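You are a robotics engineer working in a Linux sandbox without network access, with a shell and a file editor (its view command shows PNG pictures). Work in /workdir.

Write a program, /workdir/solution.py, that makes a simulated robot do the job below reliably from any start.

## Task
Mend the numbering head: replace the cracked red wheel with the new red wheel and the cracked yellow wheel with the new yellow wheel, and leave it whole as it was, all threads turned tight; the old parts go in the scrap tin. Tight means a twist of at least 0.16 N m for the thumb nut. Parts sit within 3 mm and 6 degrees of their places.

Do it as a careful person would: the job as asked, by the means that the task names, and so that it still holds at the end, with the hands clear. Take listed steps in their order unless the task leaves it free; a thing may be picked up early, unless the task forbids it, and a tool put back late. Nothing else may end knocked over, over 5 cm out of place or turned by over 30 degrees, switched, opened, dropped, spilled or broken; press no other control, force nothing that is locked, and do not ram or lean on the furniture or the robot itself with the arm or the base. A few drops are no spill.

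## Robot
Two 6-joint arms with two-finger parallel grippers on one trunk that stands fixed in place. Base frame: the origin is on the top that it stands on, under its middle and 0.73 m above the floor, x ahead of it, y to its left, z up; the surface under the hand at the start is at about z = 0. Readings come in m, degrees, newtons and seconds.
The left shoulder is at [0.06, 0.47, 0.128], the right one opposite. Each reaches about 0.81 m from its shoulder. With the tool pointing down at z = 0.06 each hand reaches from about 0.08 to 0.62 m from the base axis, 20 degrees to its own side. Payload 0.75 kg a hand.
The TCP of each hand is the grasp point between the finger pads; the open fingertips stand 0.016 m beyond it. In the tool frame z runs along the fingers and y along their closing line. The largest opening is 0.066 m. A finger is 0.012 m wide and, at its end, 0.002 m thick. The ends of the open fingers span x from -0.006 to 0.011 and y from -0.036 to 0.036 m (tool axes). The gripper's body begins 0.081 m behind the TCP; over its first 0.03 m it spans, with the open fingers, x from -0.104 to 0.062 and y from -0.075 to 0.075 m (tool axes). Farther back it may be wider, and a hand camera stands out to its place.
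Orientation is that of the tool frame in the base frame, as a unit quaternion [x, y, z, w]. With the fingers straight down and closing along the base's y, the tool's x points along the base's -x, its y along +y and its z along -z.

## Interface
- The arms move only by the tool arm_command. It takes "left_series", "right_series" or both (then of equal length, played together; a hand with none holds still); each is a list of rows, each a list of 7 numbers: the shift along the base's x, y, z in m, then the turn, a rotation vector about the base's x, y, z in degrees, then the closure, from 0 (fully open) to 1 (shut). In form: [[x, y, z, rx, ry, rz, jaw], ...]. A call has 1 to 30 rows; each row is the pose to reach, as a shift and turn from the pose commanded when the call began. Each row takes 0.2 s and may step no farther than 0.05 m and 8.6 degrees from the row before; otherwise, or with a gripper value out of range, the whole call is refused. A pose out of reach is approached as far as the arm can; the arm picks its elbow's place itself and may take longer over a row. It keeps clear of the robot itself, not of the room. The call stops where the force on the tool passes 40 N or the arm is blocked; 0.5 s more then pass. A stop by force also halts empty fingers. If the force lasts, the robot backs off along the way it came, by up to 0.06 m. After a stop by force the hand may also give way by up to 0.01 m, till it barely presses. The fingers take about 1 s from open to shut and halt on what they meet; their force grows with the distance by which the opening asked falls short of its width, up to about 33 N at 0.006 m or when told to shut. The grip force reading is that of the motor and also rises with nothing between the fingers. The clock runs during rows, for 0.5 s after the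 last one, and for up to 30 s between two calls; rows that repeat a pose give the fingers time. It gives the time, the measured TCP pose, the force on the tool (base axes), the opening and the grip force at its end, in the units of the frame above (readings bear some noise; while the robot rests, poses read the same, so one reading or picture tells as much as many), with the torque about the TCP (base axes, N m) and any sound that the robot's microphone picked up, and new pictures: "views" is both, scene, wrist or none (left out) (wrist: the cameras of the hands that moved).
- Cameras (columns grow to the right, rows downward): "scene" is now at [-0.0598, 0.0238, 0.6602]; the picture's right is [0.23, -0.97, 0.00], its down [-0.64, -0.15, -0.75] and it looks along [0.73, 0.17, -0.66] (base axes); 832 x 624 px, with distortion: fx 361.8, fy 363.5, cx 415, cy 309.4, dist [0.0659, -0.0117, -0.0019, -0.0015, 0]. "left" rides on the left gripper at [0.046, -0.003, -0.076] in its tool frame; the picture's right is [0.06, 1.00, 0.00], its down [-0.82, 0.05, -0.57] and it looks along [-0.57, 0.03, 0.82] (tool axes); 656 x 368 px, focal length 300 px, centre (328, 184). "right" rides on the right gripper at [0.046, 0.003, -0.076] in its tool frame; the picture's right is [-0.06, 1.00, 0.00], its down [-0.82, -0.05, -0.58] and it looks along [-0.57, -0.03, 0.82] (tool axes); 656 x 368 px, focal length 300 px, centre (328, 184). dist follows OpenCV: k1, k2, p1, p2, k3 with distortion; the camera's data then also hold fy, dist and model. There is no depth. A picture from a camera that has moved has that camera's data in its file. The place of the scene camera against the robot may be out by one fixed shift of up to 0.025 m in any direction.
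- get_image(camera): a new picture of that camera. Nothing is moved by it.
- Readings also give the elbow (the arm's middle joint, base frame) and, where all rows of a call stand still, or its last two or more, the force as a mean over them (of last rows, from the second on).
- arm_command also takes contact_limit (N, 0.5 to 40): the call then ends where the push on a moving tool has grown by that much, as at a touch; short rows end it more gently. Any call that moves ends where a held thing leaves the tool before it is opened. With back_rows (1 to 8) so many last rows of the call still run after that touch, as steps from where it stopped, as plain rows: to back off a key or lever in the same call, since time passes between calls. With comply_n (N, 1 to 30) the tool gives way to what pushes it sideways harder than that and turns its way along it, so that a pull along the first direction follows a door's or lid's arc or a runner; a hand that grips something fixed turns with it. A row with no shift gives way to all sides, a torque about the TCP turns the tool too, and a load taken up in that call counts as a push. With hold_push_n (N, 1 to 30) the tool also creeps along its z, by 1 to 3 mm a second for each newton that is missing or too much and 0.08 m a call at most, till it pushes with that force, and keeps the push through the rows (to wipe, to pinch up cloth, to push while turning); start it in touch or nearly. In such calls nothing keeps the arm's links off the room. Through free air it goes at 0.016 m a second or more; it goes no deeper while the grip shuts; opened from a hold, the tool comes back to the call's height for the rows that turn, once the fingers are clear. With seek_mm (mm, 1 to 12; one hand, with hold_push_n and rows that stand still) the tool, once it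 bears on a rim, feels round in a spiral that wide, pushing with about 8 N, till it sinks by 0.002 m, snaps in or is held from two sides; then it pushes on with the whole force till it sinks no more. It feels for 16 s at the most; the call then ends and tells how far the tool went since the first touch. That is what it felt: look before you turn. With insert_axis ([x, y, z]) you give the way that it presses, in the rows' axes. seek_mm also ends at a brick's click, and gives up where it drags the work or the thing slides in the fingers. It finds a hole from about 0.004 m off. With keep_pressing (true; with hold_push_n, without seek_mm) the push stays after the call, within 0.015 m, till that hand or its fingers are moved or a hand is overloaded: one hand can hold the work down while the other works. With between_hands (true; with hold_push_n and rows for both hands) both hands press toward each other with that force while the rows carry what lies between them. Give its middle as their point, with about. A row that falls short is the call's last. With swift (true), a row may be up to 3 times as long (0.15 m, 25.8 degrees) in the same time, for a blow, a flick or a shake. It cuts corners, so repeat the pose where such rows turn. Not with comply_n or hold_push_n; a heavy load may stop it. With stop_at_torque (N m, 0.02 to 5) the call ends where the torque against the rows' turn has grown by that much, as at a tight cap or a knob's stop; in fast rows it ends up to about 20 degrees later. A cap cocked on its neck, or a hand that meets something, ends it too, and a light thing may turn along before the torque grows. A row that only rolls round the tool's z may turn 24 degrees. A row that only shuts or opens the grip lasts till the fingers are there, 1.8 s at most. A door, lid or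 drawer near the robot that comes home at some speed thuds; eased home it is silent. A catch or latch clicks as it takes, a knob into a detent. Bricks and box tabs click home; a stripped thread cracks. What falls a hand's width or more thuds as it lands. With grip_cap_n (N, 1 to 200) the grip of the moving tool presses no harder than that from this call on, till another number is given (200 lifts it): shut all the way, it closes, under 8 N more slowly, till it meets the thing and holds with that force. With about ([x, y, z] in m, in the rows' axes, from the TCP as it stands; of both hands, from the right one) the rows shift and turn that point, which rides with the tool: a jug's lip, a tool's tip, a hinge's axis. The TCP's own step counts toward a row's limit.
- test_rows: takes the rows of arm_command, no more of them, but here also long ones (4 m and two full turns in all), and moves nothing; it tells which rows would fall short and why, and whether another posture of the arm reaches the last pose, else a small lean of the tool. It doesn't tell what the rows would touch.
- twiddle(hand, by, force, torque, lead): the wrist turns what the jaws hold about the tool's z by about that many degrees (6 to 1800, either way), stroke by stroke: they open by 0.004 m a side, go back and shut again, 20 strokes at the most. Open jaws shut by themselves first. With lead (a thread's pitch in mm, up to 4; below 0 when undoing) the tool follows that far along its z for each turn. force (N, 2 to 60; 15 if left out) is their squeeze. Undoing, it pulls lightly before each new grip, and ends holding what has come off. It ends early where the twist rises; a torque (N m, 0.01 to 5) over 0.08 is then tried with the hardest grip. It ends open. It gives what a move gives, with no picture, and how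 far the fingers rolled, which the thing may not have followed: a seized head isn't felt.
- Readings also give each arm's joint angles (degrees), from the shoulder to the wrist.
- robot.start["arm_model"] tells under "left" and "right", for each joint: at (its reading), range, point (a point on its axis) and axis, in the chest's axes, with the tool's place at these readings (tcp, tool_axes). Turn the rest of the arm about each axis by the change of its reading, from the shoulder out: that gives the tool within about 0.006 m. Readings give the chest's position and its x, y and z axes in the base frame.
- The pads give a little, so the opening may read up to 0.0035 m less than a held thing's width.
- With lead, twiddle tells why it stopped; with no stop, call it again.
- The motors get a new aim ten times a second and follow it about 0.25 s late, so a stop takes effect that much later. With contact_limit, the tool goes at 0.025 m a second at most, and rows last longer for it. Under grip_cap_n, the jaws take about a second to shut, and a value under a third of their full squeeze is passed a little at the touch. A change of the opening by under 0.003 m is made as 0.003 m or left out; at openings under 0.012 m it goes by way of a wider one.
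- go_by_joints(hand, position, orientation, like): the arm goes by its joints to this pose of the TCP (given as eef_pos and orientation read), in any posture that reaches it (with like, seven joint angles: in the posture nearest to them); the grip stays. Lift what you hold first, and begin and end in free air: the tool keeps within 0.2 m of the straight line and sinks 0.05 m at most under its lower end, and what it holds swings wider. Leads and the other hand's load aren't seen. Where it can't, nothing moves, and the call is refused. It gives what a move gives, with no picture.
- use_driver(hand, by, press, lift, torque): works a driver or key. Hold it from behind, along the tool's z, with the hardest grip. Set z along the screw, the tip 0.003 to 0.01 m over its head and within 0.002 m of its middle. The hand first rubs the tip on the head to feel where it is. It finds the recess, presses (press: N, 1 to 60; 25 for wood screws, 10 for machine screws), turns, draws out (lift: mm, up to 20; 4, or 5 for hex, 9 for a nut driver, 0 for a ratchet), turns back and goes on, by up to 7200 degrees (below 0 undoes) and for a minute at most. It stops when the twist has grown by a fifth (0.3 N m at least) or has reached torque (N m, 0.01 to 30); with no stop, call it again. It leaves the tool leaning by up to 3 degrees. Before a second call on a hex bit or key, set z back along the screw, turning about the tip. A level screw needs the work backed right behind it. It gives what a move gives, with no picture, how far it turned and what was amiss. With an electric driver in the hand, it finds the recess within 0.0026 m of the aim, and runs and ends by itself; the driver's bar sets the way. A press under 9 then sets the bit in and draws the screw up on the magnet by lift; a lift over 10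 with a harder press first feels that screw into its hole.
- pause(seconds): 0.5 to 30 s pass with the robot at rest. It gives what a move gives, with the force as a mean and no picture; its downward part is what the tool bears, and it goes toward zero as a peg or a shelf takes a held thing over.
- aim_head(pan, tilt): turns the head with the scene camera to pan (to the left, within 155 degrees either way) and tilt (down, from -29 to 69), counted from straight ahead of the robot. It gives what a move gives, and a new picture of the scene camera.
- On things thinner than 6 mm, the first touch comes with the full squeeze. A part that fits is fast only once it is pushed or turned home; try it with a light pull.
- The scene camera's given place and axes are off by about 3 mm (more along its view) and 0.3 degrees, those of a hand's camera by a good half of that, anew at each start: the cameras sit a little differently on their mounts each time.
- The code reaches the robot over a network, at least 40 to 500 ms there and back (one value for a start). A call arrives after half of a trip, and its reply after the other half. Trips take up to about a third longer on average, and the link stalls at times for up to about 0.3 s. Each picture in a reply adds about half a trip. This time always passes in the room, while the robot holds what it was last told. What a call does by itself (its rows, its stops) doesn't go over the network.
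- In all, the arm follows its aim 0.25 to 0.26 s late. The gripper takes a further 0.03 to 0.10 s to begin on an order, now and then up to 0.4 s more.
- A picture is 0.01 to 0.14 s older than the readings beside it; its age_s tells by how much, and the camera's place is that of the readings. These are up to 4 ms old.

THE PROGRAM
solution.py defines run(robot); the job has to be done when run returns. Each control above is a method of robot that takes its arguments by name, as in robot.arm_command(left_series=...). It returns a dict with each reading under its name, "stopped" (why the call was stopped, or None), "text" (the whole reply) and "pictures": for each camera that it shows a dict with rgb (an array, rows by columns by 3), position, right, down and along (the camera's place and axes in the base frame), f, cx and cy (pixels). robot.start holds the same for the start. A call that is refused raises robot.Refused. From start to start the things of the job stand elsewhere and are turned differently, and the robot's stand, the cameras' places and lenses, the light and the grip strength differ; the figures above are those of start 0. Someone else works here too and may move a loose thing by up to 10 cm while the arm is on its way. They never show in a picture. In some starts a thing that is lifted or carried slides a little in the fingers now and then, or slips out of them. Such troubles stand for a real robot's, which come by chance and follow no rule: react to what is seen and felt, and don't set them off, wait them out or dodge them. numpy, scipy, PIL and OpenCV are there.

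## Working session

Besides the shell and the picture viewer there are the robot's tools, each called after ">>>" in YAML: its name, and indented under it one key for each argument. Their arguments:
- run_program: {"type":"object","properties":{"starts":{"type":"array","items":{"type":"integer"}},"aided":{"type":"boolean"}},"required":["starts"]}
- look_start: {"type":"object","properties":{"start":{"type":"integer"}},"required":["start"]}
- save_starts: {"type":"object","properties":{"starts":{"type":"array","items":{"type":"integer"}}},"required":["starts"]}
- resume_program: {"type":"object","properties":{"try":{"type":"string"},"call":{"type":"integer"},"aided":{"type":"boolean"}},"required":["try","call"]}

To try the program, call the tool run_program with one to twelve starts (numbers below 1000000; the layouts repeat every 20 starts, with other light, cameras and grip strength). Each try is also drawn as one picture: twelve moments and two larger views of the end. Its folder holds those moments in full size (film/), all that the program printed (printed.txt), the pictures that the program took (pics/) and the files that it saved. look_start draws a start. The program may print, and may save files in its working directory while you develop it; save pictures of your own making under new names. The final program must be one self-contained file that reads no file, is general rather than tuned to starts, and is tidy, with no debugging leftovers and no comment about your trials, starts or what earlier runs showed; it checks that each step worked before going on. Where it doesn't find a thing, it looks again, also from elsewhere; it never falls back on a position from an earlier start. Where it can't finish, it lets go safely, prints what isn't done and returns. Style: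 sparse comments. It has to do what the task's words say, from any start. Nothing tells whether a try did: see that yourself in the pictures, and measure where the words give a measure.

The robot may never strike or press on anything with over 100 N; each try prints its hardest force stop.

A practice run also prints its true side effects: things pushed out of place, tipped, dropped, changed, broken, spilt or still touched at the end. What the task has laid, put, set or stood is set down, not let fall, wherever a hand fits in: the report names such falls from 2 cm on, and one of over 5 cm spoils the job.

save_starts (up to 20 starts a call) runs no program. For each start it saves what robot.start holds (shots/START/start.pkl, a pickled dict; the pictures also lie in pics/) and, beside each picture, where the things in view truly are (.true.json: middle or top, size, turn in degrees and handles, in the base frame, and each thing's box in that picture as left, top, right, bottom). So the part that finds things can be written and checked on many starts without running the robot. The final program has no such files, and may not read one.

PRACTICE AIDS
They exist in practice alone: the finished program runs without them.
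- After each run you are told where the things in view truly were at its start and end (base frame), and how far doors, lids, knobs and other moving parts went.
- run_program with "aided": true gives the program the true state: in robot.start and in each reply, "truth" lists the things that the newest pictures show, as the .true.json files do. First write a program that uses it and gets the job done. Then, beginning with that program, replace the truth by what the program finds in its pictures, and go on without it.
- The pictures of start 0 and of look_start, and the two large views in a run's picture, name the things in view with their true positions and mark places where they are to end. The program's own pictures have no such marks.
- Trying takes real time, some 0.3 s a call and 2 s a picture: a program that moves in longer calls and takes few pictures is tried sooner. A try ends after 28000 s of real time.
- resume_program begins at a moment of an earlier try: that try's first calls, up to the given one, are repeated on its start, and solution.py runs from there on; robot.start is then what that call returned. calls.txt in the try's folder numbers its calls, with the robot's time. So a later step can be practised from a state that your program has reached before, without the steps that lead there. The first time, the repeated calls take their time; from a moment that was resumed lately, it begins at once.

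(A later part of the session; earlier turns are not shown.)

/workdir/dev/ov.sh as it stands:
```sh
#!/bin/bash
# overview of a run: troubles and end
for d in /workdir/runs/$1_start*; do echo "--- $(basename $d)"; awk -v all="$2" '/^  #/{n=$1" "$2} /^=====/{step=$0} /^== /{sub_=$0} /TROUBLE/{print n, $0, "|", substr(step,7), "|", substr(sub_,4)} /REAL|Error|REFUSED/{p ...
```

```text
truly, parts that move: library seal press lever turns from 0 (shut) to 26 (open) degrees: -0 at the start, -0 to -0 on the way, -0 at the end; sleeve heat sealer bar turns from 0 (shut) to 24 (open) degrees: -0 at the start, -0 to -0 on the way, -0 at the end; postage printer print key slides from 0 (shut) to 3 (open) mm: -0 at the start, -0 to -0 on the way, -0 at the end; library seal press seal die slides from 0 (shut) to 16 (open) mm: -0 at the start, -0 to -0 on the way, -0 at the end; numbering press knob turns from 0 (shut) to 18 (open) degrees: -0 at the start, -0 to -0 on the way, -0 at the end; coin counting bank zero key slides from 0 (shut) to 3 (open) mm: -0 at the start, -0 to -0 on the way, -0 at the end

start 127: the program ran to its end; ended at 784 s after 603 calls; force stops 0; side effects: none; picture: runs/040_start127/film.png
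truly, at the start (base frame, m): white wheel middle [0.353, 0.197, 0.041], turned -91.0 degrees; red wheel middle [0.398, 0.333, 0.014], turned -65.0 degrees; blue wheel middle [0.353, 0.197, 0.067], turned -91.0 degrees; yellow wheel middle [0.328, 0.508, 0.014], turned -42.0 degrees; end plate middle [0.353, 0.19, 0.091], turned -91.0 degrees; thumb nut middle [0.353, 0.197, 0.104], turned -91.0 degrees; cracked red wheel middle [0.353, 0.197, 0.054], turned -91.0 degrees; cracked yellow wheel middle [0.353, 0.197, 0.08], turned -91.0 degrees; scrap tin top [0.4, 0.0, 0.011], turned -91.0 degrees; scrap tin middle [0.4, 0.0, 0.018], turned -91.0 degrees; service block middle [0.353, 0.197, 0.057], turned -91.0 degrees; grey baize board middle [0.353, 0.197, 0.002], turned -91.0 degrees; leaflet middle [0.612, 0.065, 0.128], turned -89.0 degrees; library seal press lever middle [0.312, 0.653, 0.129], turned to -0.0 degrees (shut 0.0, open 26.0); postage printer print key middle [0.578, -0.293, 0.126], slid to -0.0 (shut 0.0, open 0.003); library seal press seal die middle [0.339, 0.652, 0.055], slid to -0.0 (shut 0.0, open 0.016)
truly, at the end (base frame, m): white wheel middle [0.35, 0.196, 0.041], turned -98.0 degrees; red wheel middle [0.35, 0.197, 0.054], turned -97.0 degrees; blue wheel middle [0.35, 0.197, 0.067], turned -97.0 degrees; yellow wheel middle [0.349, 0.197, 0.08], turned -97.0 degrees; end plate middle [0.348, 0.189, 0.091], turned -96.0 degrees; thumb nut middle [0.349, 0.196, 0.104], turned -116.0 degrees; cracked red wheel middle [0.401, 0.023, 0.018], turned -109.0 degrees; cracked yellow wheel middle [0.399, -0.026, 0.018], turned -108.0 degrees; scrap tin top [0.401, 0.0, 0.011], turned -91.0 degrees; numbering press knob middle [0.308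, -0.497, 0.071], turned to -0.0 degrees (shut 0.0, open 18.0); library seal press lever middle [0.312, 0.653, 0.129], turned to -0.0 degrees (shut 0.0, open 26.0); numbering press middle [0.311, -0.497, 0.039], turned -91.0 degrees; library seal press seal die middle [0.339, 0.652, 0.055], slid to -0.0 (shut 0.0, open 0.016); library seal press middle [0.339, 0.652, 0.046], turned -91.0 degrees; postage printer print key middle [0.578, -0.293, 0.126], slid to -0.0 (shut 0.0, open 0.003); service block middle [0.349, 0.196, 0.057], turned -97.0 degrees
truly, parts that move: library seal press lever turns from 0 (shut) to 26 (open) degrees: -0 at the start, -0 to -0 on the way, -0 at the end; postage printer print key slides from 0 (shut) to 3 (open) mm: -0 at the start, -0 to -0 on the way, -0 at the end; library seal press seal die slides from 0 (shut) to 16 (open) mm: -0 at the start, -0 to -0 on the way, -0 at the end; sleeve heat sealer bar turns from 0 (shut) to 24 (open) degrees: -0 at the start, -0 to -0 on the way, -0 at the end; numbering press knob turns from 0 (shut) to 18 (open) degrees: -0 at the start, -0 to -0 on the way, -0 at the end; coin counting bank zero key slides from 0 (shut) to 3 (open) mm: -0 at the start, -0 to -0 on the way, -0 at the end

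start 128: the program ran to its end; ended at 677 s after 555 calls; force stops 0; side effects: none; picture: runs/040_start128/film.png
truly, at the start (base frame, m): white wheel middle [0.319, 0.208, 0.046], turned -92.0 degrees; red wheel middle [0.424, 0.326, 0.017], turned -106.0 degrees; blue wheel middle [0.319, 0.208, 0.074], turned -92.0 degrees; yellow wheel middle [0.438, 0.455, 0.017], turned 58.0 degrees; end plate middle [0.318, 0.2, 0.1], turned -92.0 degrees; thumb nut middle [0.319, 0.208, 0.113], turned -92.0 degrees; cracked red wheel middle [0.319, 0.208, 0.06], turned -92.0 degrees; cracked yellow wheel middle [0.319, 0.208, 0.088], turned -92.0 degrees; scrap tin top [0.362, -0.002, 0.013], turned -92.0 degrees; postcard bundle middle [0.562, -0.513, 0.053], turned -111.0 degrees; numbering press middle [0.264, -0.486, 0.041], turned -92.0 degrees; postcard bundle middle [0.551, -0.502, 0.031], turned -85.0 degrees; postage printer print key middle [0.535, -0.286, 0.128], slid to -0.0 (shut 0.0, open 0.003); postcard bundle middle [0.556, -0.507, 0.009], turned -102.0 degrees; postage printer middle [0.548, -0.287, 0.061], turned -92.0 degrees; postage printer plug middle [0.7, -0.373, 0.128], turned -92.0 degrees
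truly, at the end (base frame, m): white wheel middle [0.318, 0.208, 0.046], turned -94.0 degrees; red wheel middle [0.318, 0.208, 0.06], turned -94.0 degrees; blue wheel middle [0.318, 0.208, 0.074], turned -93.0 degrees; yellow wheel middle [0.318, 0.207, 0.088], turned -93.0 degrees; end plate middle [0.318, 0.2, 0.1], turned -93.0 degrees; thumb nut middle [0.318, 0.208, 0.113], turned 72.0 degrees; cracked red wheel middle [0.364, 0.024, 0.02], turned -75.0 degrees; cracked yellow wheel middle [0.36, -0.028, 0.02], turned -74.0 degrees; scrap tin top [0.362, -0.002, 0.013], turned -92.0 degrees; numbering press knob middle [0.261, -0.486, 0.073], turned to -0.0 degrees (shut 0.0, open 18.0); library seal press lever middle [0.286, 0.664, 0.131], turned to -0.0 degrees (shut 0.0, open 26.0); numbering press middle [0.264, -0.486, 0.041], turned -92.0 degrees; library seal press seal die middle [0.313, 0.663, 0.057], slid to -0.0 (shut 0.0, open 0.016); library seal press middle [0.313, 0.663, 0.048], turned -92.0 degrees; postage printer print key middle [0.535, -0.286, 0.128], slid to -0.0 (shut 0.0, open 0.003); postcard bundle middle [0.562, -0.513, 0.053], turned -111.0 degrees
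truly, parts that move: postage printer print key slides from 0 (shut) to 3 (open) mm: -0 at the start, -0 to -0 on the way, -0 at the end; library seal press lever turns from 0 (shut) to 26 (open) degrees: -0 at the start, -0 to -0 on the way, -0 at the end; library seal press seal die slides from 0 (shut) to 16 (open) mm: -0 at the start, -0 to -0 on the way, -0 at the end; sleeve heat sealer bar turns from 0 (shut) to 24 (open) degrees: -0 at the start, -0 to -0 on the way, -0 at the end; numbering press knob turns from 0 (shut) to 18 (open) degrees: -0 at the start, -0 to -0 on the way, -0 at the end; coin counting bank zero key slides from 0 (shut) to 3 (open) mm: -0 at the start, -0 to -0 on the way, -0 at the end

start 129: the program ran to its end; ended at 1001 s after 682 calls; force stops 0; side effects: none; picture: runs/040_start129/film.png
truly, at the start (base frame, m): white wheel middle [0.321, 0.125, 0.039], turned -87.0 degrees; red wheel middle [0.27, 0.317, 0.009], turned 49.0 degrees; blue wheel middle [0.321, 0.125, 0.067], turned -87.0 degrees; yellow wheel middle [0.373, 0.459, 0.009], turned -100.0 degrees; end plate middle [0.322, 0.117, 0.092], turned -87.0 degrees; thumb nut middle [0.321, 0.125, 0.106], turned -87.0 degrees; cracked red wheel middle [0.321, 0.125, 0.053], turned -87.0 degrees; cracked yellow wheel middle [0.321, 0.125, 0.08], turned -87.0 degrees; scrap tin top [0.384, -0.071, 0.006], turned -87.0 degrees; scrap tin middle [0.384, -0.071, 0.012], turned -87.0 degrees; service block middle [0.321, 0.125, 0.056], turned -87.0 degrees; grey baize board middle [0.321, 0.125, -0.004], turned -87.0 degrees; leaflet middle [0.592, -0.022, 0.129], turned -87.0 degrees; sleeve heat sealer bar middle [0.567, 0.365, 0.087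], turned to -0.0 degrees (shut 0.0, open 24.0); picture postcard middle [0.727, -0.037, 0.299], turned -87.0 degrees; postage printer print key middle [0.585, -0.346, 0.121], slid to -0.0 (shut 0.0, open 0.003)
truly, at the end (base frame, m): white wheel middle [0.321, 0.124, 0.039], turned -85.0 degrees; red wheel middle [0.32, 0.124, 0.053], turned -86.0 degrees; blue wheel middle [0.321, 0.124, 0.067], turned -86.0 degrees; yellow wheel middle [0.321, 0.124, 0.08], turned -86.0 degrees; end plate middle [0.321, 0.117, 0.092], turned -86.0 degrees; thumb nut middle [0.321, 0.124, 0.106], turned 140.0 degrees; cracked red wheel middle [0.38, -0.055, 0.013], turned -177.0 degrees; cracked yellow wheel middle [0.386, -0.11, 0.013], turned 147.0 degrees; scrap tin top [0.384, -0.072, 0.006], turned -87.0 degrees; library seal press lever middle [0.244, 0.577, 0.123], turned to -0.0 degrees (shut 0.0, open 26.0); numbering press knob middle [0.331, -0.57, 0.066], turned to -0.0 degrees (shut 0.0, open 18.0); library seal press seal die middle [0.271, 0.578, 0.049], slid to -0.0 (shut 0.0, open 0.016); library seal press middle [0.271, 0.578, 0.041], turned -87.0 degrees; numbering press middle [0.334, -0.57, 0.034], turned -87.0 degrees; coin counting bank zero key middle [0.479, 0.645, 0.071], slid to -0.0 (shut 0.0, open 0.003); sleeve heat sealer bar middle [0.567, 0.365, 0.087], turned to -0.0 degrees (shut 0.0, open 24.0)
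truly, parts that move: sleeve heat sealer bar turns from 0 (shut) to 24 (open) degrees: -0 at the start, -0 to -0 on the way, -0 at the end; postage printer print key slides from 0 (shut) to 3 (open) mm: -0 at the start, -0 to -0 on the way, -0 at the end; library seal press lever turns from 0 (shut) to 26 (open) degrees: -0 at the start, -0 to -0 on the way, -0 at the end; library seal press seal die slides from 0 (shut) to 16 (open) mm: -0 at the start, -0 to -0 on the way, -0 at the end; coin counting bank zero key slides from 0 (shut) to 3 (open) mm: -0 at the start, -0 to -0 on the way, -0 at the end; numbering press knob turns from 0 (shut) to 18 (open) degrees: -0 at the start, -0 to -0 on the way, -0 at the end

start 130: the program ran to its end; ended at 1227 s after 689 calls; force stops 0; side effects: none; picture: runs/040_start130/film.png
truly, at the start (base frame, m): white wheel middle [0.307, 0.072, 0.041], turned -87.0 degrees; red wheel middle [0.327, 0.188, 0.012], turned -106.0 degrees; blue wheel middle [0.307, 0.072, 0.067], turned -87.0 degrees; yellow wheel middle [0.345, 0.4, 0.012], turned -107.0 degrees; end plate middle [0.307, 0.064, 0.091], turned -87.0 degrees; thumb nut middle [0.307, 0.072, 0.104], turned -87.0 degrees; cracked red wheel middle [0.307, 0.072, 0.054], turned -87.0 degrees; cracked yellow wheel middle [0.307, 0.072, 0.08], turned -87.0 degrees; scrap tin top [0.371, -0.134, 0.01], turned -87.0 degrees; postage printer print key middle [0.565, -0.401, 0.124], slid to -0.0 (shut 0.0, open 0.003); numbering press knob middle [0.309, -0.624, 0.069], turned to -0.0 degrees (shut 0.0, open 18.0); postage printer middle [0.578, -0.401, 0.057], turned -87.0 degrees; numbering press middle [0.313, -0.623, 0.037], turned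 -87.0 degrees; library seal press lever middle [0.235, 0.525, 0.127], turned to -0.0 degrees (shut 0.0, open 26.0); coin counting bank zero key middle [0.47, 0.59, 0.074], slid to -0.0 (shut 0.0, open 0.003); picture postcard middle [0.68, 0.565, 0.303], turned -87.0 degrees
truly, at the end (base frame, m): white wheel middle [0.309, 0.071, 0.041], turned -100.0 degrees; red wheel middle [0.309, 0.071, 0.054], turned -100.0 degrees; blue wheel middle [0.309, 0.071, 0.067], turned -100.0 degrees; yellow wheel middle [0.309, 0.071, 0.08], turned -100.0 degrees; end plate middle [0.307, 0.063, 0.091], turned -100.0 degrees; thumb nut middle [0.309, 0.07, 0.104], turned 90.0 degrees; cracked red wheel middle [0.37, -0.108, 0.017], turned -177.0 degrees; cracked yellow wheel middle [0.373, -0.163, 0.017], turned -177.0 degrees; scrap tin top [0.371, -0.135, 0.01], turned -87.0 degrees; library seal press lever middle [0.235, 0.525, 0.127], turned to -0.0 degrees (shut 0.0, open 26.0); library seal press seal die middle [0.262, 0.526, 0.053], slid to -0.0 (shut 0.0, open 0.016); numbering press knob middle [0.309, -0.624, 0.069], turned to -0.0 degrees (shut 0.0, open 18.0); library seal press middle [0.262, 0.526, 0.044], turned -88.0 degrees; coin counting bank zero key middle [0.47, 0.59, 0.074], slid to -0.0 (shut 0.0, open 0.003); numbering press middle [0.313, -0.623, 0.037], turned -87.0 degrees; hole punch lever middle [0.231, 0.714, 0.069], turned to -0.0 degrees (shut 0.0, open 20.0)
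truly, parts that move: postage printer print key slides from 0 (shut) to 3 (open) mm: -0 at the start, -0 to -0 on the way, -0 at the end; numbering press knob turns from 0 (shut) to 18 (open) degrees: -0 at the start, -0 to -0 on the way, -0 at the end; library seal press lever turns from 0 (shut) to 26 (open) degrees: -0 at the start, -0 to -0 on the way, -0 at the end; coin counting bank zero key slides from 0 (shut) to 3 (open) mm: -0 at the start, -0 to -0 on the way, -0 at the end; library seal press seal die slides from 0 (shut) to 16 (open) mm: -0 at the start, -0 to -0 on the way, -0 at the end; hole punch lever turns from 0 (shut) to 20 (open) degrees: -0 at the start, -0 to -0 on the way, -0 at the end; sleeve heat sealer bar turns from 0 (shut) to 24 (open) degrees: -0 at the start, -0 to -0 on the way, -0 at the end

start 131: the program ran to its end; ended at 769 s after 660 calls; force stops 0; side effects: none; picture: runs/040_start131/film.png
truly, at the start (base frame, m): white wheel middle [0.333, 0.077, 0.047], turned -94.0 degrees; red wheel middle [0.445, 0.157, 0.018], turned -36.0 degrees; blue wheel middle [0.333, 0.077, 0.074], turned -94.0 degrees; yellow wheel middle [0.473, 0.355, 0.018], turned 32.0 degrees; end plate middle [0.332, 0.069, 0.099], turned -94.0 degrees; thumb nut middle [0.333, 0.077, 0.113], turned -94.0 degrees; cracked red wheel middle [0.333, 0.077, 0.061], turned -94.0 degrees; cracked yellow wheel middle [0.333, 0.077, 0.088], turned -94.0 degrees; scrap tin top [0.37, -0.127, 0.015], turned -94.0 degrees; scrap tin middle [0.37, -0.127, 0.023], turned -94.0 degrees; service block middle [0.333, 0.077, 0.063], turned -94.0 degrees; leaflet middle [0.577, -0.091, 0.138], turned -94.0 degrees; grey baize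 board middle [0.333, 0.077, 0.005], turned -94.0 degrees; sleeve heat sealer bar middle [0.608, 0.283, 0.096], turned to -0.0 degrees (shut 0.0, open 24.0); library seal press lever middle [0.315, 0.534, 0.132], turned to -0.0 degrees (shut 0.0, open 26.0); sleeve heat sealer middle [0.597, 0.283, 0.038], turned -94.0 degrees
truly, at the end (base frame, m): white wheel middle [0.333, 0.077, 0.047], turned -94.0 degrees; red wheel middle [0.333, 0.076, 0.061], turned -95.0 degrees; blue wheel middle [0.333, 0.077, 0.074], turned -94.0 degrees; yellow wheel middle [0.333, 0.077, 0.088], turned -95.0 degrees; end plate middle [0.333, 0.069, 0.099], turned -94.0 degrees; thumb nut middle [0.333, 0.077, 0.113], turned 81.0 degrees; cracked red wheel middle [0.374, -0.1, 0.022], turned -150.0 degrees; cracked yellow wheel middle [0.37, -0.147, 0.022], turned 104.0 degrees; scrap tin top [0.37, -0.127, 0.015], turned -94.0 degrees; library seal press lever middle [0.315, 0.534, 0.132], turned to -0.0 degrees (shut 0.0, open 26.0); library seal press seal die middle [0.342, 0.532, 0.059], slid to -0.0 (shut 0.0, open 0.016); numbering press knob middle [0.253, -0.614, 0.075], turned to -0.0 degrees (shut 0.0, open 18.0); library seal press middle [0.342, 0.532, 0.05], turned -94.0 degrees; postage printer print key middle [0.533, -0.424, 0.13], slid to -0.0 (shut 0.0, open 0.003); numbering press middle [0.256, -0.614, 0.043], turned -94.0 degrees; hole punch lever middle [0.333, 0.724, 0.075], turned to -0.0 degrees (shut 0.0, open 20.0)
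truly, parts that move: sleeve heat sealer bar turns from 0 (shut) to 24 (open) degrees: -0 at the start, -0 to -0 on the way, -0 at the end; library seal press lever turns from 0 (shut) to 26 (open) degrees: -0 at the start, -0 to -0 on the way, -0 at the end; library seal press seal die slides from 0 (shut) to 16 (open) mm: -0 at the start, -0 to -0 on the way, -0 at the end; numbering press knob turns from 0 (shut) to 18 (open) degrees: -0 at the start, -0 to -0 on the way, -0 at the end; postage printer print key slides from 0 (shut) to 3 (open) mm: -0 at the start, -0 to -0 on the way, -0 at the end; hole punch lever turns from 0 (shut) to 20 (open) degrees: -0 at the start, -0 to -0 on the way, -0 at the end; coin counting bank zero key slides from 0 (shut) to 3 (open) mm: -0 at the start, -0 to -0 on the way, -0 at the end
```

```bash
cd /workdir; dev/ov.sh 040; cat runs/040_start*/printed.txt | head; cat dev/dr.sh
```

```text
--- 040_start120
#485 645 TROUBLE the thumb nut slipped from the fingers | tighten the thumb nut | bring thumb nut
#601 813 REAL 1415.126 CPU 25.639 20:40:06
--- 040_start121
#551 699 REAL 1366.047 CPU 24.106 20:39:17
--- 040_start122
#627 754 REAL 1466.461 CPU 25.084 20:41:34
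--- 040_start123
#316 411 TROUBLE the blue wheel is not where it was | put on the blue wheel | grasp blue wheel right [0.0, 0.0, 19.5, 0.0, 0.0, -162.0]
#596 800 REAL 1499.657 CPU 25.874 20:42:37
--- 040_start124
#565 650 REAL 1223.309 CPU 23.377 20:37:31
--- 040_start125
#573 719 REAL 1301.973 CPU 23.126 20:39:31
--- 040_start126
#144 212 TROUBLE the end plate slipped from the fingers | take off the end plate | put aside end plate
#394 583 TROUBLE the end plate slipped from the fingers | put on the end plate | bring end plate
#541 814 REAL 1509.148 CPU 30.78 20:41:40
--- 040_start127
#603 784 REAL 1653.284 CPU 23.932 20:45:17
--- 040_start128
#555 677 REAL 1405.151 CPU 24.009 20:40:31
--- 040_start129
#291 419 TROUBLE the cracked red wheel slipped from the fingers | take off the cracked red wheel | grasp cracked red wheel left [0.0, 0.0, 19.5, 0.0, 0.0, -18.0]
#682 1001 REAL 1885.312 CPU 27.873 20:48:32
--- 040_start130
#689 1227 REAL 2316.197 CPU 26.022 20:55:13
--- 040_start131
#215 259 TROUBLE the cracked yellow wheel slipped from the fingers | scrap the cracked yellow wheel | scrap cracked yellow wheel
#660 769 REAL 1490.948 CPU 26.609 20:42:39
#!/bin/bash
for d in /workdir/runs/$1*; do echo "--- $(basename $d)"; awk '/^  #/{n=$1} /TROUBLE/&&!/slipped/{print n, $0} /^== (DROP|nudge|turn)/{print n,$0; t=1} /^TRUTH/&&t&&!/\[\]/{print n,$0; t=0} /REAL|Error|REFUSED/{print n,$0}' $d/log.txt | sed 's/np.float64//g' | cut -c1-${2:-110}; done
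```

```bash
cd /workdir && cat src/z_log.py; cat dev/lg.py; awk '/^  #/{n=$1" "$2} /^==/{print n,$0}' runs/040_start130/log.txt | cut -c1-140
```

```text
import pickle, time, traceback, os
np.set_printoptions(precision=2, suppress=True, linewidth=220)
_LOG = open('log.txt', 'a')
_N = {'call': 0, 'truth': None}
def log(*a):
    print(*[round(float(x), 3) if isinstance(x, (float, np.floating)) else x for x in a], file=_LOG, flush=True)
def show(T):
    return None if T is None else [round(float(v), 1) for v in (*T[:3, 3] * 1000, *np.degrees(T[:2, 2]), heading(T if T[2, 2] > 0 else T[:3, :3] @ DOWN))]
def tell(*names):
    if _N['truth']: log('TRUTH', [(t['name'], t['centre'], t['yaw'], t['tilt']) for t in _N['truth'] if t['name'] in names and 'tilt' in t])
class Spy:
    def __init__(self, robot):
        self.r = robot; self.start = robot.start; self.Refused = robot.Refused; _N['truth'] = robot.start.get('truth')
        if len(self.start.get('pictures') or {}) < 3:
            self.start = dict(self.start, pictures={c: robot.get_image(camera=c)['pictures'][c] for c in ('left', 'right')})
    def __getattr__(self, name):
        f = getattr(self.r, name)
        def call(**kw):
            _N['call'] += 1
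            try:
                r = f(**kw)
            except self.Refused as e:
                log('  #%d REFUSED' % _N['call'], name, str(e)[:300]); raise
            if r.get('truth') is not None and r.get('pictures'): _N['truth'] = r['truth']
            if 't' in r and name != 'get_image':
                for side in ('left', 'right'):
                    rows = kw.get(side + '_series')
                    if rows or kw.get('hand') == side:
                        R = Rotation.from_quat(r[side + '_orientation']).as_matrix()
                        z = R[:, 2]
                        log('  #%d %.0f' % (_N['call'], r['t']), side[0].upper(), ('%dr' % len(rows), np.r_[np.array(rows[-1][:3]) * 1000, rows[-1][3:6]].round(1).tolist()) if rows else name,
                            '> p', (np.array(r[side + '_eef_pos']) * 1000).round(1).tolist(), 'z', np.degrees(z[:2]).round(1).tolist(), 'y%.1f' % heading(R @ DOWN), 'F', np.round(r.get(side + '_mean force', r[side + '_contact_force']), 1).tolist(), 'T%.2f' % r[side + '_wrist_torque'][2],
                            'w%.1f/%.0f' % (r[side + '_gripper_width'] * 1000, r[side + '_gripper_force']), rows and {k: v for k, v in kw.items() if 'series' not in k} or '', r['stopped'] or '',
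                            {k: v for k, v in r.items() if not k.startswith(('left_', 'right_', 'chest', 'head', 'text', 'truth', 'pictures', 'left joints', 'right joints', 'stopped')) and k != 't'} or '')
            for p in (r.get('pictures') or {}).values(): p['n'] = _N['call']
            return r
        return call
_View = View.__init__
def _view(self, pic):
    _View(self, pic); self.n = pic.get('n', 0); self.pic = {k: v for k, v in pic.items() if k != 'rgb'}; self.raw = pic['rgb']; self.truth = _N['truth']
View.__init__ = _view
def keep(view, **meta):
    os.makedirs('v', exist_ok=True)
    f = 'v/%04d' % view.n
    if not os.path.exists(f + '.png'): cv2.imwrite(f + '.png', view.raw[..., ::-1])
    with open(f + '.pkl', 'ab') as o: pickle.dump(dict(meta, pic=view.pic, T=view.T, truth=view.truth, free=cv2.imencode('.png', view.free)[1]), o)
def trace(view, name, solids, W, s, q, **meta):
    uv = outline(view, solids, W, s)[1]
    keep(view, name=name, W=W, s=s, q=q, uv=uv[view.is_free(uv)].astype(np.float32), **meta)
    log('  see', view.n, name, 'q%.2f' % q, show(W))
def budget():
    _N['bad'] = _N.get('bad', 0) + 1
    if _N['bad'] > BUDGET: raise RuntimeError('budget')
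BUDGET = 10
_run = run
def run(robot):
    t0, c0 = time.time(), time.process_time()
    try:
        _run(Spy(robot))
    except Exception:
        log(traceback.format_exc()); print(traceback.format_exc()[-80:])
    log('REAL', time.time() - t0, 'CPU', time.process_time() - c0, time.strftime('%X'))
import sys,re
f=sys.argv[1]; a=int(sys.argv[2]) if len(sys.argv)>2 else 0; b=int(sys.argv[3]) if len(sys.argv)>3 else 10**9
n=0; out=[]
for l in open(f'runs/{f}/log.txt'):
    m=re.match(r'\s+#(\d+)',l)
    if m: n=int(m.group(1))
    if not a<=n<=b: continue
    l=l.rstrip()
    if 'aim-read' in l and out: out[-1]+=' A'+re.sub(r'\s+',' ',l.split('aim-read')[1]); continue
    l=re.sub(r'(?<![\d.])-?0\.0(?!\d)','0',l).replace(', ',' ').replace("'","")
    l=re.sub(r'\s+',' ',l); l=re.sub(r'\{stopped in.*','',l)
    out.append(l)
print('\n'.join(x[:230] for x in out))
 ===== find the things
#15 30 ===== take off the thumb nut
#15 30 == grasp thumb nut left [0.0, 0.0, 21.5, 0.0, 0.0, -123.2]
#33 63 == grasp thumb nut left [0.0, 0.0, 21.5, 0.0, 0.0, -122.4]
#45 86 == grasp thumb nut left [0.0, 0.0, 21.5, 0.0, 0.0, -122.5]
#59 112 == grasp thumb nut left [0.0, 0.0, 21.5, 0.0, 0.0, -122.5]
#77 142 == grasp thumb nut left [0.0, 0.0, 21.5, 0.0, 0.0, -122.6]
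#95 173 == grasp thumb nut left [0.0, 0.0, 21.5, 0.0, 0.0, -122.6]
#111 200 == grasp thumb nut left [0.0, 0.0, 21.5, 0.0, 0.0, -122.5]
#130 233 == grasp thumb nut left [0.0, 0.0, 21.5, 0.0, 0.0, -122.6]
#149 264 == grasp thumb nut left [0.0, 0.0, 21.5, 0.0, 0.0, -122.5]
#166 293 == put aside thumb nut
#175 308 ===== take off the end plate
#175 308 == grasp end plate left [5.6, 0.0, 18.5, 0.0, 0.0, 180.0]
#192 334 == put aside end plate
#201 350 ===== take off the cracked yellow wheel
#201 350 == grasp cracked yellow wheel left [0.0, 0.0, 19.5, 0.0, 0.0, 162.0]
#221 380 == put aside cracked yellow wheel
#231 397 ===== scrap the cracked yellow wheel
#236 409 == grasp cracked yellow wheel right [0.0, 0.0, 19.5, 0.0, 0.0, -90.0]
#250 429 == scrap cracked yellow wheel
#263 450 ===== take off the blue wheel
#263 450 == grasp blue wheel left [0.0, 0.0, 19.5, 0.0, 0.0, 162.0]
#284 484 == put aside blue wheel
#293 500 ===== take off the cracked red wheel
#293 500 == grasp cracked red wheel left [0.0, 0.0, 19.5, 0.0, 0.0, 162.0]
#315 533 == put aside cracked red wheel
#325 551 ===== scrap the cracked red wheel
#328 560 == grasp cracked red wheel right [0.0, 0.0, 19.5, 0.0, 0.0, -90.0]
#336 572 == scrap cracked red wheel
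#349 593 ===== check the stripped head
#353 603 ===== put on the red wheel
#358 611 == grasp red wheel left [0.0, 0.0, 19.5, 0.0, 0.0, 162.0]
#369 627 == bring red wheel
#391 669 ===== put on the blue wheel
#394 674 == grasp blue wheel left [0.0, 0.0, 19.5, 0.0, 0.0, 162.0]
#404 687 == bring blue wheel
#426 727 ===== put on the yellow wheel
#432 737 == grasp yellow wheel left [0.0, 0.0, 19.5, 0.0, 0.0, 18.0]
#444 756 == put aside yellow wheel
#455 775 == grasp yellow wheel left [0.0, 0.0, 19.5, 0.0, 0.0, 18.0]
#464 789 == bring yellow wheel
#487 833 ===== put on the end plate
#490 838 == grasp end plate left [5.6, 0.0, 18.5, 0.0, 0.0, 0.0]
#500 853 == bring end plate
#518 879 ===== tighten the thumb nut
#521 884 == grasp thumb nut left [0.0, 0.0, 21.5, 0.0, 0.0, 162.0]
#534 902 == bring thumb nut
#565 994 == screw
#568 1000 == grasp thumb nut left [0.0, 0.0, 21.5, 0.0, 0.0, -170.9]
#582 1026 == grasp thumb nut left [0.0, 0.0, 21.5, 0.0, 0.0, -159.9]
#595 1050 == grasp thumb nut left [0.0, 0.0, 21.5, 0.0, 0.0, -159.8]
#611 1079 == grasp thumb nut left [0.0, 0.0, 21.5, 0.0, 0.0, -159.7]
#626 1107 == grasp thumb nut left [0.0, 0.0, 21.5, 0.0, 0.0, -159.4]
#641 1133 == grasp thumb nut left [0.0, 0.0, 21.5, 0.0, 0.0, -158.5]
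#656 1160 == grasp thumb nut left [0.0, 0.0, 21.5, 0.0, 0.0, -158.4]
#670 1195 == grasp thumb nut left [0.0, 0.0, 21.5, 0.0, 0.0, -158.2]
```

```bash
cd /workdir && python dev/lg.py 040_start130 534 585; echo ...; python dev/lg.py 040_start130 668 690
```

```text
 #534 902 L (2r [0 0 0 0 0 0]) > p [231.9 184.9 32.6] z [2.8 1.5] y-177.8 F [0 0.1 -0.6] T0.01 w25.2/33 {grip_cap_n: 40} A [ 2.45 -4.36 0.76] [-1.12 -2.48 -0.13]
 taken [-2.5 0 -21.3 0.3 0 -162.0]
== bring thumb nut
 #535 904 L (5r [0 0 148.0 0 0 0]) > p [234.8 180.2 177.7] z [2.8 1.9] y-177.8 F [-0.9 -0.2 -1.8] T0.02 w25.2/33 A [-0.45 0.34 3.7 ] [-1.47 -2.49 -0.14]
 #536 907 L (12r [0 0 0 -24.2 -1.9 259.9]) > p [233.5 180.5 183.9] z [4.7 3.0] y82.1 F [-0.4 2.0 -0.9] T-0.04 w25.2/33 A [ 0.85 0.04 -2.5 ] [-2.68 -0.67 0.88]
 #537 909 L (3r [-12.2 -95.3 -11.3 -1.5 1.4 1.0]) > p [222.2 87.6 173.4] z [3.1 2.0] y84.0 F [-0.7 1.9 -0.8] T-0.05 w25.2/33 A [-0.05 -2.36 -3.26] [-3.03 -0.79 0.13]
 held [-0.6 -0.1 -25.8 0.3 0 -174.0] loose q0.82 [-0.8 -0.1 -25.7 1.1 -0.2 -174.5]
 see 538 held thumb nut q0.83 [222.1 87.6 147.6 0.2 -0.9 -90.0]
 see 538 head q0.77 [310.7 67.5 7.3 -0.5 -0.7 -91.2]
 #539 912 L (3r [88.2 -15.0 -0.8 -0.8 -0.2 -0.9]) > p [310.4 69.8 170.6] z [3.2 1.3] y83.8 F [-1.9 2.1 -2.0] T0.02 w25.2/33 A [-0.08 0.46 -1.22] [-3.12 -0.94 -0.52]
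 #540 913 L (1r [0 2.4 -17.5 0.4 0 -0.5]) > p [311.3 68.6 157.3] z [3.4 0.8] y82.9 F [-0.1 -0.8 0.5] T0.03 w25.2/33 A [-1.02 4.06 -5.43] [-2.37 -0.7 -0.25]
 #541 914 L (1r [-0.8 3.4 -4.9 0.7 0.2 0.2]) > p [310.7 72.0 150.2] z [3.4 1.7] y82.9 F [0.9 -0.8 1.0] T-0.05 w25.2/33 A [-1.21 4.08 -3.21] [-2.47 -0.48 -0.03]
 held [-0.8 -0.1 -25.2 0.3 0 -174.0] loose q0.83 [-0.9 -0.2 -25.2 0.7 0.3 -173.6]
 see 542 held thumb nut q0.84 [310.8 71.3 125.0 -0.3 0 -91.2]
 #543 917 L (1r [-0.3 0.7 -11.1 0 0.2 0.2]) > p [309.9 72.8 141.0] z [3.1 1.4] y82.9 F [0.8 -1.1 0.5] T-0.03 w25.2/33 A [-0.7 4.03 -5.08] [-2.17 -0.62 0.21]
 #544 918 L (1r [0.3 0 -4.0 0.2 0 0.1]) > p [310.1 73.0 137.6] z [3.3 1.4] y83.1 F [0.3 -0.4 0.3] T-0.02 w25.2/33 A [-0.62 3.88 -5.68] [-2.07 -0.42 0.09]
 rel [0 -0.2 104.7 -0.2 -0.2 0] level 112.097 seat 102.5
 #545 919 L (1r [0.2 -0.1 -4.0 0.1 0.1 0]) > p [310.0 73.5 134.0] z [3.2 1.4] y83.1 F [-0.1 -0.5 -0.1] T-0.02 w25.2/33 A [-0.37 3.3 -6.08] [-1.96 -0.5 0.11]
 rel [-0.5 -0.4 101.1 -0.2 0 0] level 108.243 seat 102.5
 #546 921 L (1r [0.2 -0.4 -4.0 0.1 0 0]) > p [310.1 73.5 133.8] z [3.3 1.4] y83.1 F [-2.0 0.6 10.8] T-0.01 w25.2/33 A [-0.25 2.93 -9.88] [-1.83 -0.34 0.12]
 rel [-0.5 -0.2 100.9 -0.2 -0.2 0] level 108.029 seat 102.5
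 #547 938 L (4r [0 0 0 0 0 0]) > p [310.4 72.7 132.0] z [3.8 0] y83.1 F [0.5 -0.8 6.6] T0.07 w25.2/33 {hold_push_n: 6 seek_mm: 3} {the left tool went since the first touch: [0.0005 -0.0004 -0.0019]} A [-0.55 3.73 -8.08] [-0.42 0.1
 #548 939 L (1r [0 0 -4.0 0.8 0.3 0]) > p [310.4 72.6 131.9] z [3.6 0.3] y83.1 F [-3.6 4.4 11.5] T0.07 w25.2/33 A [ -0.55 3.83 -11.98] [0.15 0.24 0.19]
 rel [0.9 0.2 99.0 -1.4 -0.4 0] level 106.018 seat 102.5
 #549 956 L (4r [0 0 0 0 0 0]) > p [311.0 70.3 131.9] z [4.1 2.7] y85.6 F [0 3.0 7.1] T-0.03 w24.8/33 {hold_push_n: 6 seek_mm: 3} {the left tool went since the first touch: [0 -0.0026 -0.0004]} A [ -1.15 6.13 -11.98] [-2.09 0.79 -
 #550 958 L (1r [0 0 -4.0 -0.4 0.5 -1.3]) > p [311.1 70.2 131.7] z [3.7 2.6] y84.0 F [-1.0 12.3 13.5] T0.07 w24.8/33 A [ -1.25 6.23 -15.78] [-2.51 0.89 -2.02]
 rel [2.3 1.0 98.8 0.9 -0.5 0.9] level 105.771 seat 102.5
 #551 975 L (4r [0 0 0 0 0 0]) > p [306.8 69.0 130.3] z [4.1 0] y82.5 F [1.3 3.8 6.4] T0.03 w24.4/33 {hold_push_n: 6 seek_mm: 4.5} {the left tool went since the first touch: [-0.0039 -0.0005 -0.0012]} A [ 3.05 7.43 -14.38] [-0. 1.
 #552 976 L (1r [0 0 20.0 0 0 0]) > p [301.1 72.3 132.1] z [2.5 2.2] y82.1 F [-0.1 1.8 -11.2] T-0.01 w24.4/33 A [8.75 4.13 3.82] [-2.24 -0.35 -0.15]
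 #553 978 L (1r [0 0 18.2 0 0 0]) > p [296.8 75.8 139.3] z [1.3 3.7] y82.0 F [-1.8 4.0 -16.7] T-0.01 w24.4/33 A [13.05 0.63 14.82] [-3.79 -1.54 -0.1 ]
 #554 979 L (1r [11.5 -2.5 -0.8 -1.8 -1.6 0.8]) > p [304.3 70.6 140.3] z [2.9 1.9] y82.2 F [-0.7 2.8 -16.4] T0.02 w24.4/33 A [17.07 3.35 13.06] [-3.8 -1.62 0.59]
 #555 980 L (1r [5.2 1.9 -1.8 -0.3 -0.3 0.8]) > p [309.9 71.1 140.4] z [3.5 1.4] y82.8 F [0.4 1.3 -15.5] T-0.02 w24.4/33 A [16.62 4.79 11.2 ] [-3.53 -1.31 0.79]
 #556 982 L (1r [0.4 1.5 -1.9 0.2 0.3 0.3]) > p [310.5 70.9 140.2] z [3.6 1.3] y83.1 F [-0.4 0.9 -15.5] T-0.05 w24.4/33 A [16.41 6.5 9.54] [-3.22 -0.99 0.77]
 #557 983 L (1r [-0.1 1.2 -4.0 0.2 0.2 0]) > p [311.8 70.9 140.5] z [3.6 1.1] y83.4 F [0.6 -0.8 -13.9] T-0.02 w24.4/33 A [15.03 7.69 5.24] [-2.79 -0.73 0.55]
 rel [2.2 1.7 107.6 -0.6 -0.5 0.3] level 115.207 seat 102.5
 #558 984 L (1r [-0.9 1.2 -4.0 0.3 0.2 -0.1]) > p [311.2 72.2 135.9] z [3.2 1.2] y83.4 F [-0.7 0 -13.9] T0.04 w24.4/33 A [14.76 7.58 5.84] [-2.59 -0.9 0.45]
 rel [0.9 0.9 103.0 -0.5 -0.1 0.2] level 110.28 seat 102.5
 #559 986 L (1r [-0.5 0.4 -4.0 0.2 0 -0.1]) > p [310.7 73.3 133.0] z [3.1 1.4] y83.4 F [0 -1.1 -14.7] T-0.03 w24.4/33 A [14.76 6.88 4.74] [-2.52 -1.01 0.34]
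 rel [-0.3 0.3 100.1 -0.3 0.1 0.2] level 107.173 seat 102.5
 #560 987 L (1r [-0.2 -0.3 -4.0 0.2 0 -0.1]) > p [311.7 71.7 131.9] z [3.3 0.9] y83.4 F [-0.5 -0.3 -11.7] T0.03 w24.4/33 A [13.56 8.23 1.84] [-1.94 -0.83 0.24]
 rel [1.5 1.4 99.0 -0.7 -0.1 0.3] level 106.003 seat 102.5
 #561 988 L (1r [0 0 -4.0 0.4 0.1 -0.1]) > p [312.0 70.6 131.2] z [3.7 0.7] y83.1 F [0.5 -1.8 -7.4] T-0.01 w24.2/33 A [13.26 9.33 -1.46] [-1.31 -0.37 0.39]
 rel [2.7 1.9 98.3 -1.0 -0.5 0] level 105.26 seat 102.5
 #562 990 L (1r [0 0 -4.0 0.5 0.3 0]) > p [312.5 70.1 130.8] z [3.9 0.7] y83.1 F [0.8 -0.1 -2.6] T0.04 w24.2/33 A [12.76 9.83 -5.06] [-0.8 0.05 0.41]
 rel [3.2 2.5 97.9 -1.0 -0.7 0] level 104.833 seat 102.5
 #563 991 L (1r [0 0 -4.0 0.5 0.3 0]) > p [312.8 69.9 130.9] z [3.7 0.7] y83.1 F [0.7 -1.6 1.4] T0.01 w24.2/33 A [12.46 10.03 -9.16] [-0.3 0.23 0.44]
 rel [3.4 2.7 98.0 -1.0 -0.5 0] level 104.939 seat 102.5
 #564 992 L (1r [0 0 -4.0 0.5 0.3 0]) > p [313.4 69.7 130.6] z [3.6 0.9] y83.3 F [-0.8 1.3 3.5] T0.04 w24.4/33 A [ 11.86 10.23 -12.86] [-0.04 0.42 0.3 ]
 rel [3.5 3.3 97.7 -0.7 -0.5 0.2] level 104.613 seat 102.5
 #565 994 L (1r [0 0 -4.0 0.4 0.2 -0.1]) > p [313.4 69.7 130.6] z [3.5 1.0] y83.3 F [-0.9 3.8 8.0] T0.02 w24.4/33 A [ 11.86 10.23 -16.82] [0.26 0.57 0.24]
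 rel [3.4 3.3 97.7 -0.7 -0.4 0.2] level 104.611 seat 102.5
== screw
 #566 997 L (13r [0 0 0 15.4 6.7 -296.5]) > p [311.0 69.9 130.3] z [2.3 3.6] y146.5 F [-0.9 -1.2 -2.2] T0.06 w24.2/34 {hold_push_n: 7 stop_at_torque: 0.12} A [ 14.26 10.03 -16.52] [-2.34 -0.69 -0.04]
 #567 999 L (1r [0 0 0 0 0 0]) > p [311.7 69.9 130.3] z [2.3 3.5] y146.4 F [-0.5 0 -1.4] T0.02 w38.2/0 A [ 13.56 10.03 -16.52] [-2.23 -0.72 0.07]
 #568 1000 L (2r [0 0 50.3 0 0 0]) > p [311.7 69.8 174.3] z [2.1 4.0] y146.5 F [-0.5 0.9 -1.8] T0.01 w38.2/0 A [ 13.56 10.13 -10.18] [-2.76 -0.92 -0.06]
== grasp thumb nut left [0 0 21.5 0 0 -170.9]
 #569 1004 L (14r [0 0 0 -16.2 -7.0 311.3]) > p [315.8 70.0 180.4] z [2.5 3.2] y97.5 F [0.4 0.4 -0.5] T-0.01 w38.2/0 A [ 9.46 9.93 -16.28] [-1.92 -0.53 0.69]
 #570 1005 L (1r [-5.4 2.2 -7.8 -1.8 -0.7 0.6]) > p [312.2 70.7 172.8] z [3.4 1.3] y98.7 F [2.2 -3.6 0.7] T-0.06 w38.2/0 A [ 7.64 11.44 -16.43] [-1.84 -0.26 0.17]
 see 571 head q0.64 [312.0 70.9 11.2 -0.1 -0.3 -99.7]
 head [311.8 70.3 11.2 0 0 -99.7] skew [-3.53 0.4 0.02]
 see 571 thumb nut q0.85 [311.6 70.0 107.5 0 0 -107.8]
 on shaft thumb nut 103.038 -0.048 0.345
 #572 1008 L (1r [-0.4 -0.4 -24.5 0.7 0.4 -8.0]) > p [310.4 71.0 152.9] z [3.3 1.1] y91.5 F [0.2 -3.1 1.1] T0.06 w38.2/0 A [ 9.07 10.77 -21.05] [-1.4 0.09 -0.57]
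 #573 1009 L (1r [1.2 -0.6 -5.6 0.5 0.1 -1.8]) > p [310.2 70.1 149.8] z [3.2 0.7] y89.4 F [0.7 -0.8 1.1] T0.05 w38.2/0 A [ 10.42 11.05 -23.56] [-0.66 0.08 -0.36]
 see 574 head q0.78 [312.2 71.1 8.3 -1.0 -0.6 -102.1]
 head [310.0 69.8 8.3 0 0 -102.1] skew [-4.33 0.43 0.02]
 see 574 thumb nut q0.83 [310.5 68.5 106.5 0.1 0.2 -101.6]
 on shaft thumb nut 105.107 -0.442 1.442
 #575 1012 L (1r [-0.1 -0.2 -19.8 1.2 -0.6 -2.4]) > p [310.9 70.5 133.9] z [3.9 1.6] y86.9 F [0.1 -0.4 0.9] T0.05 w38.2/0 A [ 9.57 10.43 -27.42] [-0.5 0.19 -0.32]
 #576 1013 L (1r [-0.7 -0.6 -4.6 0.3 0 -0.3]) > p [310.4 70.6 128.7] z [4.0 1.9] y86.4 F [-0.4 0.6 0.1] T0.02 w38.2/0 A [ 9.33 9.77 -26.87] [-0.53 0.34 -0.17]
 #577 1015 L (2r [0 0 0 0 0 0]) > p [310.3 70.9 128.0] z [4.0 2.0] y86.3 F [-0.2 0.8 1.0] T0.03 w25.2/33 {grip_cap_n: 40} A [ 9.43 9.47 -26.17] [-0.62 0.26 -0.01]
 taken [-1.1 0 -21.5 0.1 0 170.9]
 #578 1018 L (8r [0 0 0 0 0 0]) > p [310.2 70.9 127.9] z [4.0 1.9] y86.2 F [-1.2 2.2 9.2] T-0.01 w25.2/33 {hold_push_n: 7} A [ 9.53 9.47 -26.07] [-0.53 0.33 0.07]
 #579 1022 L (14r [0 0 0 19.4 7.1 -299.4]) > p [309.5 70.6 126.7] z [3.7 2.0] y146.9 F [-2.0 3.3 9.9] T0.07 w25.2/33 {hold_push_n: 7 stop_at_torque: 0.12} A [ 10.23 9.77 -24.87] [-0.6 0.02 -0.73]
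 #580 1023 L (1r [0 0 0 0 0 0]) > p [310.9 70.3 121.6] z [3.8 2.3] y146.4 F [0 0.2 2.4] T0.02 w38.0/0 A [ 8.83 10.07 -19.77] [-0.94 0.12 -0.26]
 #581 1025 L (2r [0 0 59.7 0 0 0]) > p [310.4 71.6 164.3] z [2.9 4.1] y146.2 F [-0.8 1.5 -1.0] T0.07 w38.0/0 A [ 9.33 8.77 -2.75] [-2.77 -0.76 -0.19]
 #582 1026 L (1r [0 0 17.0 0 0 0]) > p [310.5 71.2 182.0] z [3.0 4.1] y146.2 F [-1.3 1.5 -1.0] T0.03 w38.0/0 A [ 9.23 9.17 -3.44] [-2.74 -0.65 -0.19]
== grasp thumb nut left [0 0 21.5 0 0 -159.9]
 #583 1030 L (14r [0 0 0 -20.1 -7.4 310.6]) > p [311.9 69.6 186.9] z [3.2 3.1] y96.8 F [1.1 -0.1 -0.8] T-0.04 w38.0/0 A [ 7.83 10.77 -8.34] [-1.79 -0.5 0.66]
 #584 1031 L (1r [-1.9 0.2 -13.6 -1.2 -0.7 0.7]) > p [310.7 68.6 174.1] z [4.0 2.0] y98.0 F [2.6 -3.4 0.9] T0.01 w38.0/0 A [ 7.15 12.01 -9.12] [-1.81 -0.39 0.24]
 see 585 head q0.80 [310.8 70.2 9.5 -0.3 0.4 -101.7]
 head [310.0 71.2 9.5 0 0 -101.7] skew [-4.37 0.77 0.03]
 see 585 thumb nut q0.83 [310.7 69.6 106.6 0.1 -0.1 -103.4]
 on shaft thumb nut 103.951 0.32 1.646
...
 #668 1192 L (1r [0 0 0 0 0 0]) > p [311.7 69.9 115.7] z [3.8 2.8] y146.7 F [-0.3 0.5 4.0] T0.04 w38.2/0 A [ 6.32 6.74 43.5 ] [-1.24 -0.12 -0.28]
 #669 1194 L (3r [0 0 66.8 0 0 0]) > p [311.5 70.4 166.1] z [2.9 4.4] y146.6 F [-0.5 0.8 -0.6] T0.03 w38.2/0 A [ 6.52 6.24 59.95] [-2.84 -1.08 -0.24]
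 #670 1195 L (1r [0 0 16.4 0 0 0]) > p [311.5 70.1 183.1] z [2.9 4.4] y146.7 F [-1.1 0.5 -2.0] T0.01 w38.2/0 A [ 6.52 6.54 59.4 ] [-2.84 -1.07 -0.35]
== grasp thumb nut left [0 0 21.5 0 0 -158.2]
 #671 1199 L (14r [0 0 0 -21.5 -8.4 311.1]) > p [311.9 68.4 188.1] z [3.6 3.2] y97.6 F [0.6 -1.2 0.3] T-0.05 w38.2/0 A [ 6.12 8.24 54.4 ] [-1.75 -0.39 0.71]
 #672 1200 L (1r [-0.6 1.0 -13.6 -0.9 -0.5 0.9]) > p [311.6 68.8 175.3] z [4.0 2.4] y98.8 F [1.9 -2.8 1.0] T-0.04 w38.2/0 A [ 5.78 8.83 53.65] [-1.75 -0.41 0.4 ]
 see 673 head q0.81 [311.4 69.0 9.1 0 0 -103.4]
 head [311.5 69.1 9.1 0 0 -103.4] skew [-4.67 0.13 0.01]
 see 673 thumb nut q0.83 [312.0 68.1 100.4 0.1 -0.1 -93.1]
 on shaft thumb nut 97.742 0.279 1.155
 #674 1202 L (2r [-0.1 0.3 -33.7 0 0 -0.1]) > p [310.6 70.4 144.7] z [4.1 2.2] y98.8 F [1.7 -2.4 1.1] T0.00 w38.2/0 A [ 6.66 7.51 50.58] [-1.55 -0.3 0.31]
 see 675 head q0.81 [311.2 70.2 8.5 0 -0.2 -103.6]
 head [311.3 69.8 8.5 0 0 -103.6] skew [-4.72 -0. 0. ]
 see 675 thumb nut q0.83 [311.7 68.6 99.8 0.2 0.1 -110.9]
 on shaft thumb nut 97.797 -0.262 1.296
 #676 1205 L (1r [0.6 -0.5 -21.2 0.3 0.2 -0.8]) > p [311.3 69.2 132.3] z [4.3 1.5] y98.7 F [-0.3 0.1 1.6] T0.07 w38.2/0 A [ 6.52 8.21 41.74] [-0.6 0.07 -0.27]
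 #677 1206 L (1r [0 0.5 -9.5 0.9 0.3 -0.6]) > p [311.3 69.6 122.8] z [4.2 2.0] y98.0 F [0.4 -0.9 0.5] T0.07 w38.2/0 A [ 6.48 8.33 41.78] [-0.24 0.19 -0.16]
 #678 1208 L (2r [0 0 0 0 0 0]) > p [311.4 69.9 121.1] z [4.3 2.3] y97.8 F [0 0.2 1.2] T0.04 w25.2/33 {grip_cap_n: 40} A [ 6.38 8.03 43.48] [-0.58 0.33 -0.01]
 taken [0 0 -21.3 -0.2 0 158.2]
 #679 1210 L (8r [0 0 0 0 0 0]) > p [311.4 69.9 121.0] z [4.3 2.2] y97.8 F [-0.5 0.7 9.2] T0.06 w25.2/33 {hold_push_n: 7} A [ 6.38 8.03 43.58] [-0.42 0.34 -0. ]
 #680 1213 L (26r [0 0 0 10.8 4.7 -155.4]) > p [311.4 69.5 120.9] z [4.4 2.0] y77.4 F [0.8 -1.2 1.1] T-0.17 w25.2/33 {hold_push_n: 7 stop_at_torque: 0.12} stopped in row 5 (left hand): the torque grew by the amount asked; the comm
 #681 1214 L (2r [0 0 0 0.2 0.1 -2.0]) > p [311.4 69.5 120.9] z [4.4 2.0] y77.2 F [-1.3 2.6 5.9] T0.28 w25.2/33 {hold_push_n: 7} A [0. 0. 0.] [ 0.05 -0. -1.75]
 #682 1216 L (2r [0 0 0 0.2 0.1 -2.0]) > p [311.5 69.5 120.8] z [4.2 1.9] y75.2 F [-2.5 2.5 8.3] T0.32 w25.2/33 {hold_push_n: 7} A [-0.1 0. 0.1] [ 0.18 -0.22 -1.79]
 #683 1217 L (1r [0 0 0 0 0 0]) > p [313.3 68.4 119.0] z [4.7 1.4] y74.5 F [-0.1 -0.4 2.3] T0.04 w38.0/0 A [-1.9 1.1 1.9] [ 0.64 0.27 -1.1 ]
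 #684 1219 L (2r [0 0 38.0 0 0 0]) > p [311.9 71.4 140.8] z [3.9 3.1] y74.4 F [-0.8 -0.5 -1.6] T0.05 w38.0/0 A [-0.5 -1.9 18.1] [-1.04 -0.55 -1.02]
 #685 1220 L (1r [0 0 16.2 0 0 0]) > p [312.2 70.7 157.2] z [3.9 3.2] y74.3 F [-0.8 -0.2 -1.7] T0.04 w38.0/0 A [-0.8 -1.2 17.9] [-1.21 -0.53 -0.94]
 see 686 head q0.78 [311.5 69.6 7.8 -0.2 -0.2 -103.4]
 head [311.0 69.1 7.8 0 0 -103.4] skew [-4.94 -0.06 -0. ]
 see 686 thumb nut q0.83 [311.2 68.0 99.3 0.2 0.2 -103.1]
 on shaft thumb nut 97.909 0.306 1.103
 #687 1222 L (1r [0 0 0 0 0 0]) > p [312.2 70.7 157.4] z [3.9 3.2] y74.3 F [0 0.1 -1.2] T0.00 w38.0/0 A [-0.8 -1.2 17.7] [-1.21 -0.53 -0.94]
 #688 1224 L (1r [0 0 23.4 0 0 0]) > p [312.9 69.5 184.0] z [3.9 3.0] y74.4 F [-0.5 1.3 -1.4] T-0.02 w38.0/0 A [-1.5 0. 14.53] [-0.95 -0.49 -1.02]
 #689 1227 L (11r [-32.9 400.5 86.0 -3.5 -2.5 45.4]) > p [281.2 468.3 281.4] z [5.5 2.4] y120.2 F [0.5 0.4 0.2] T0.02 w38.0/0 A [-2.7 1.7 3.13] [ 0.06 0.29 -1.15]
REAL 2316.197 CPU 26.022 20:55:13
```

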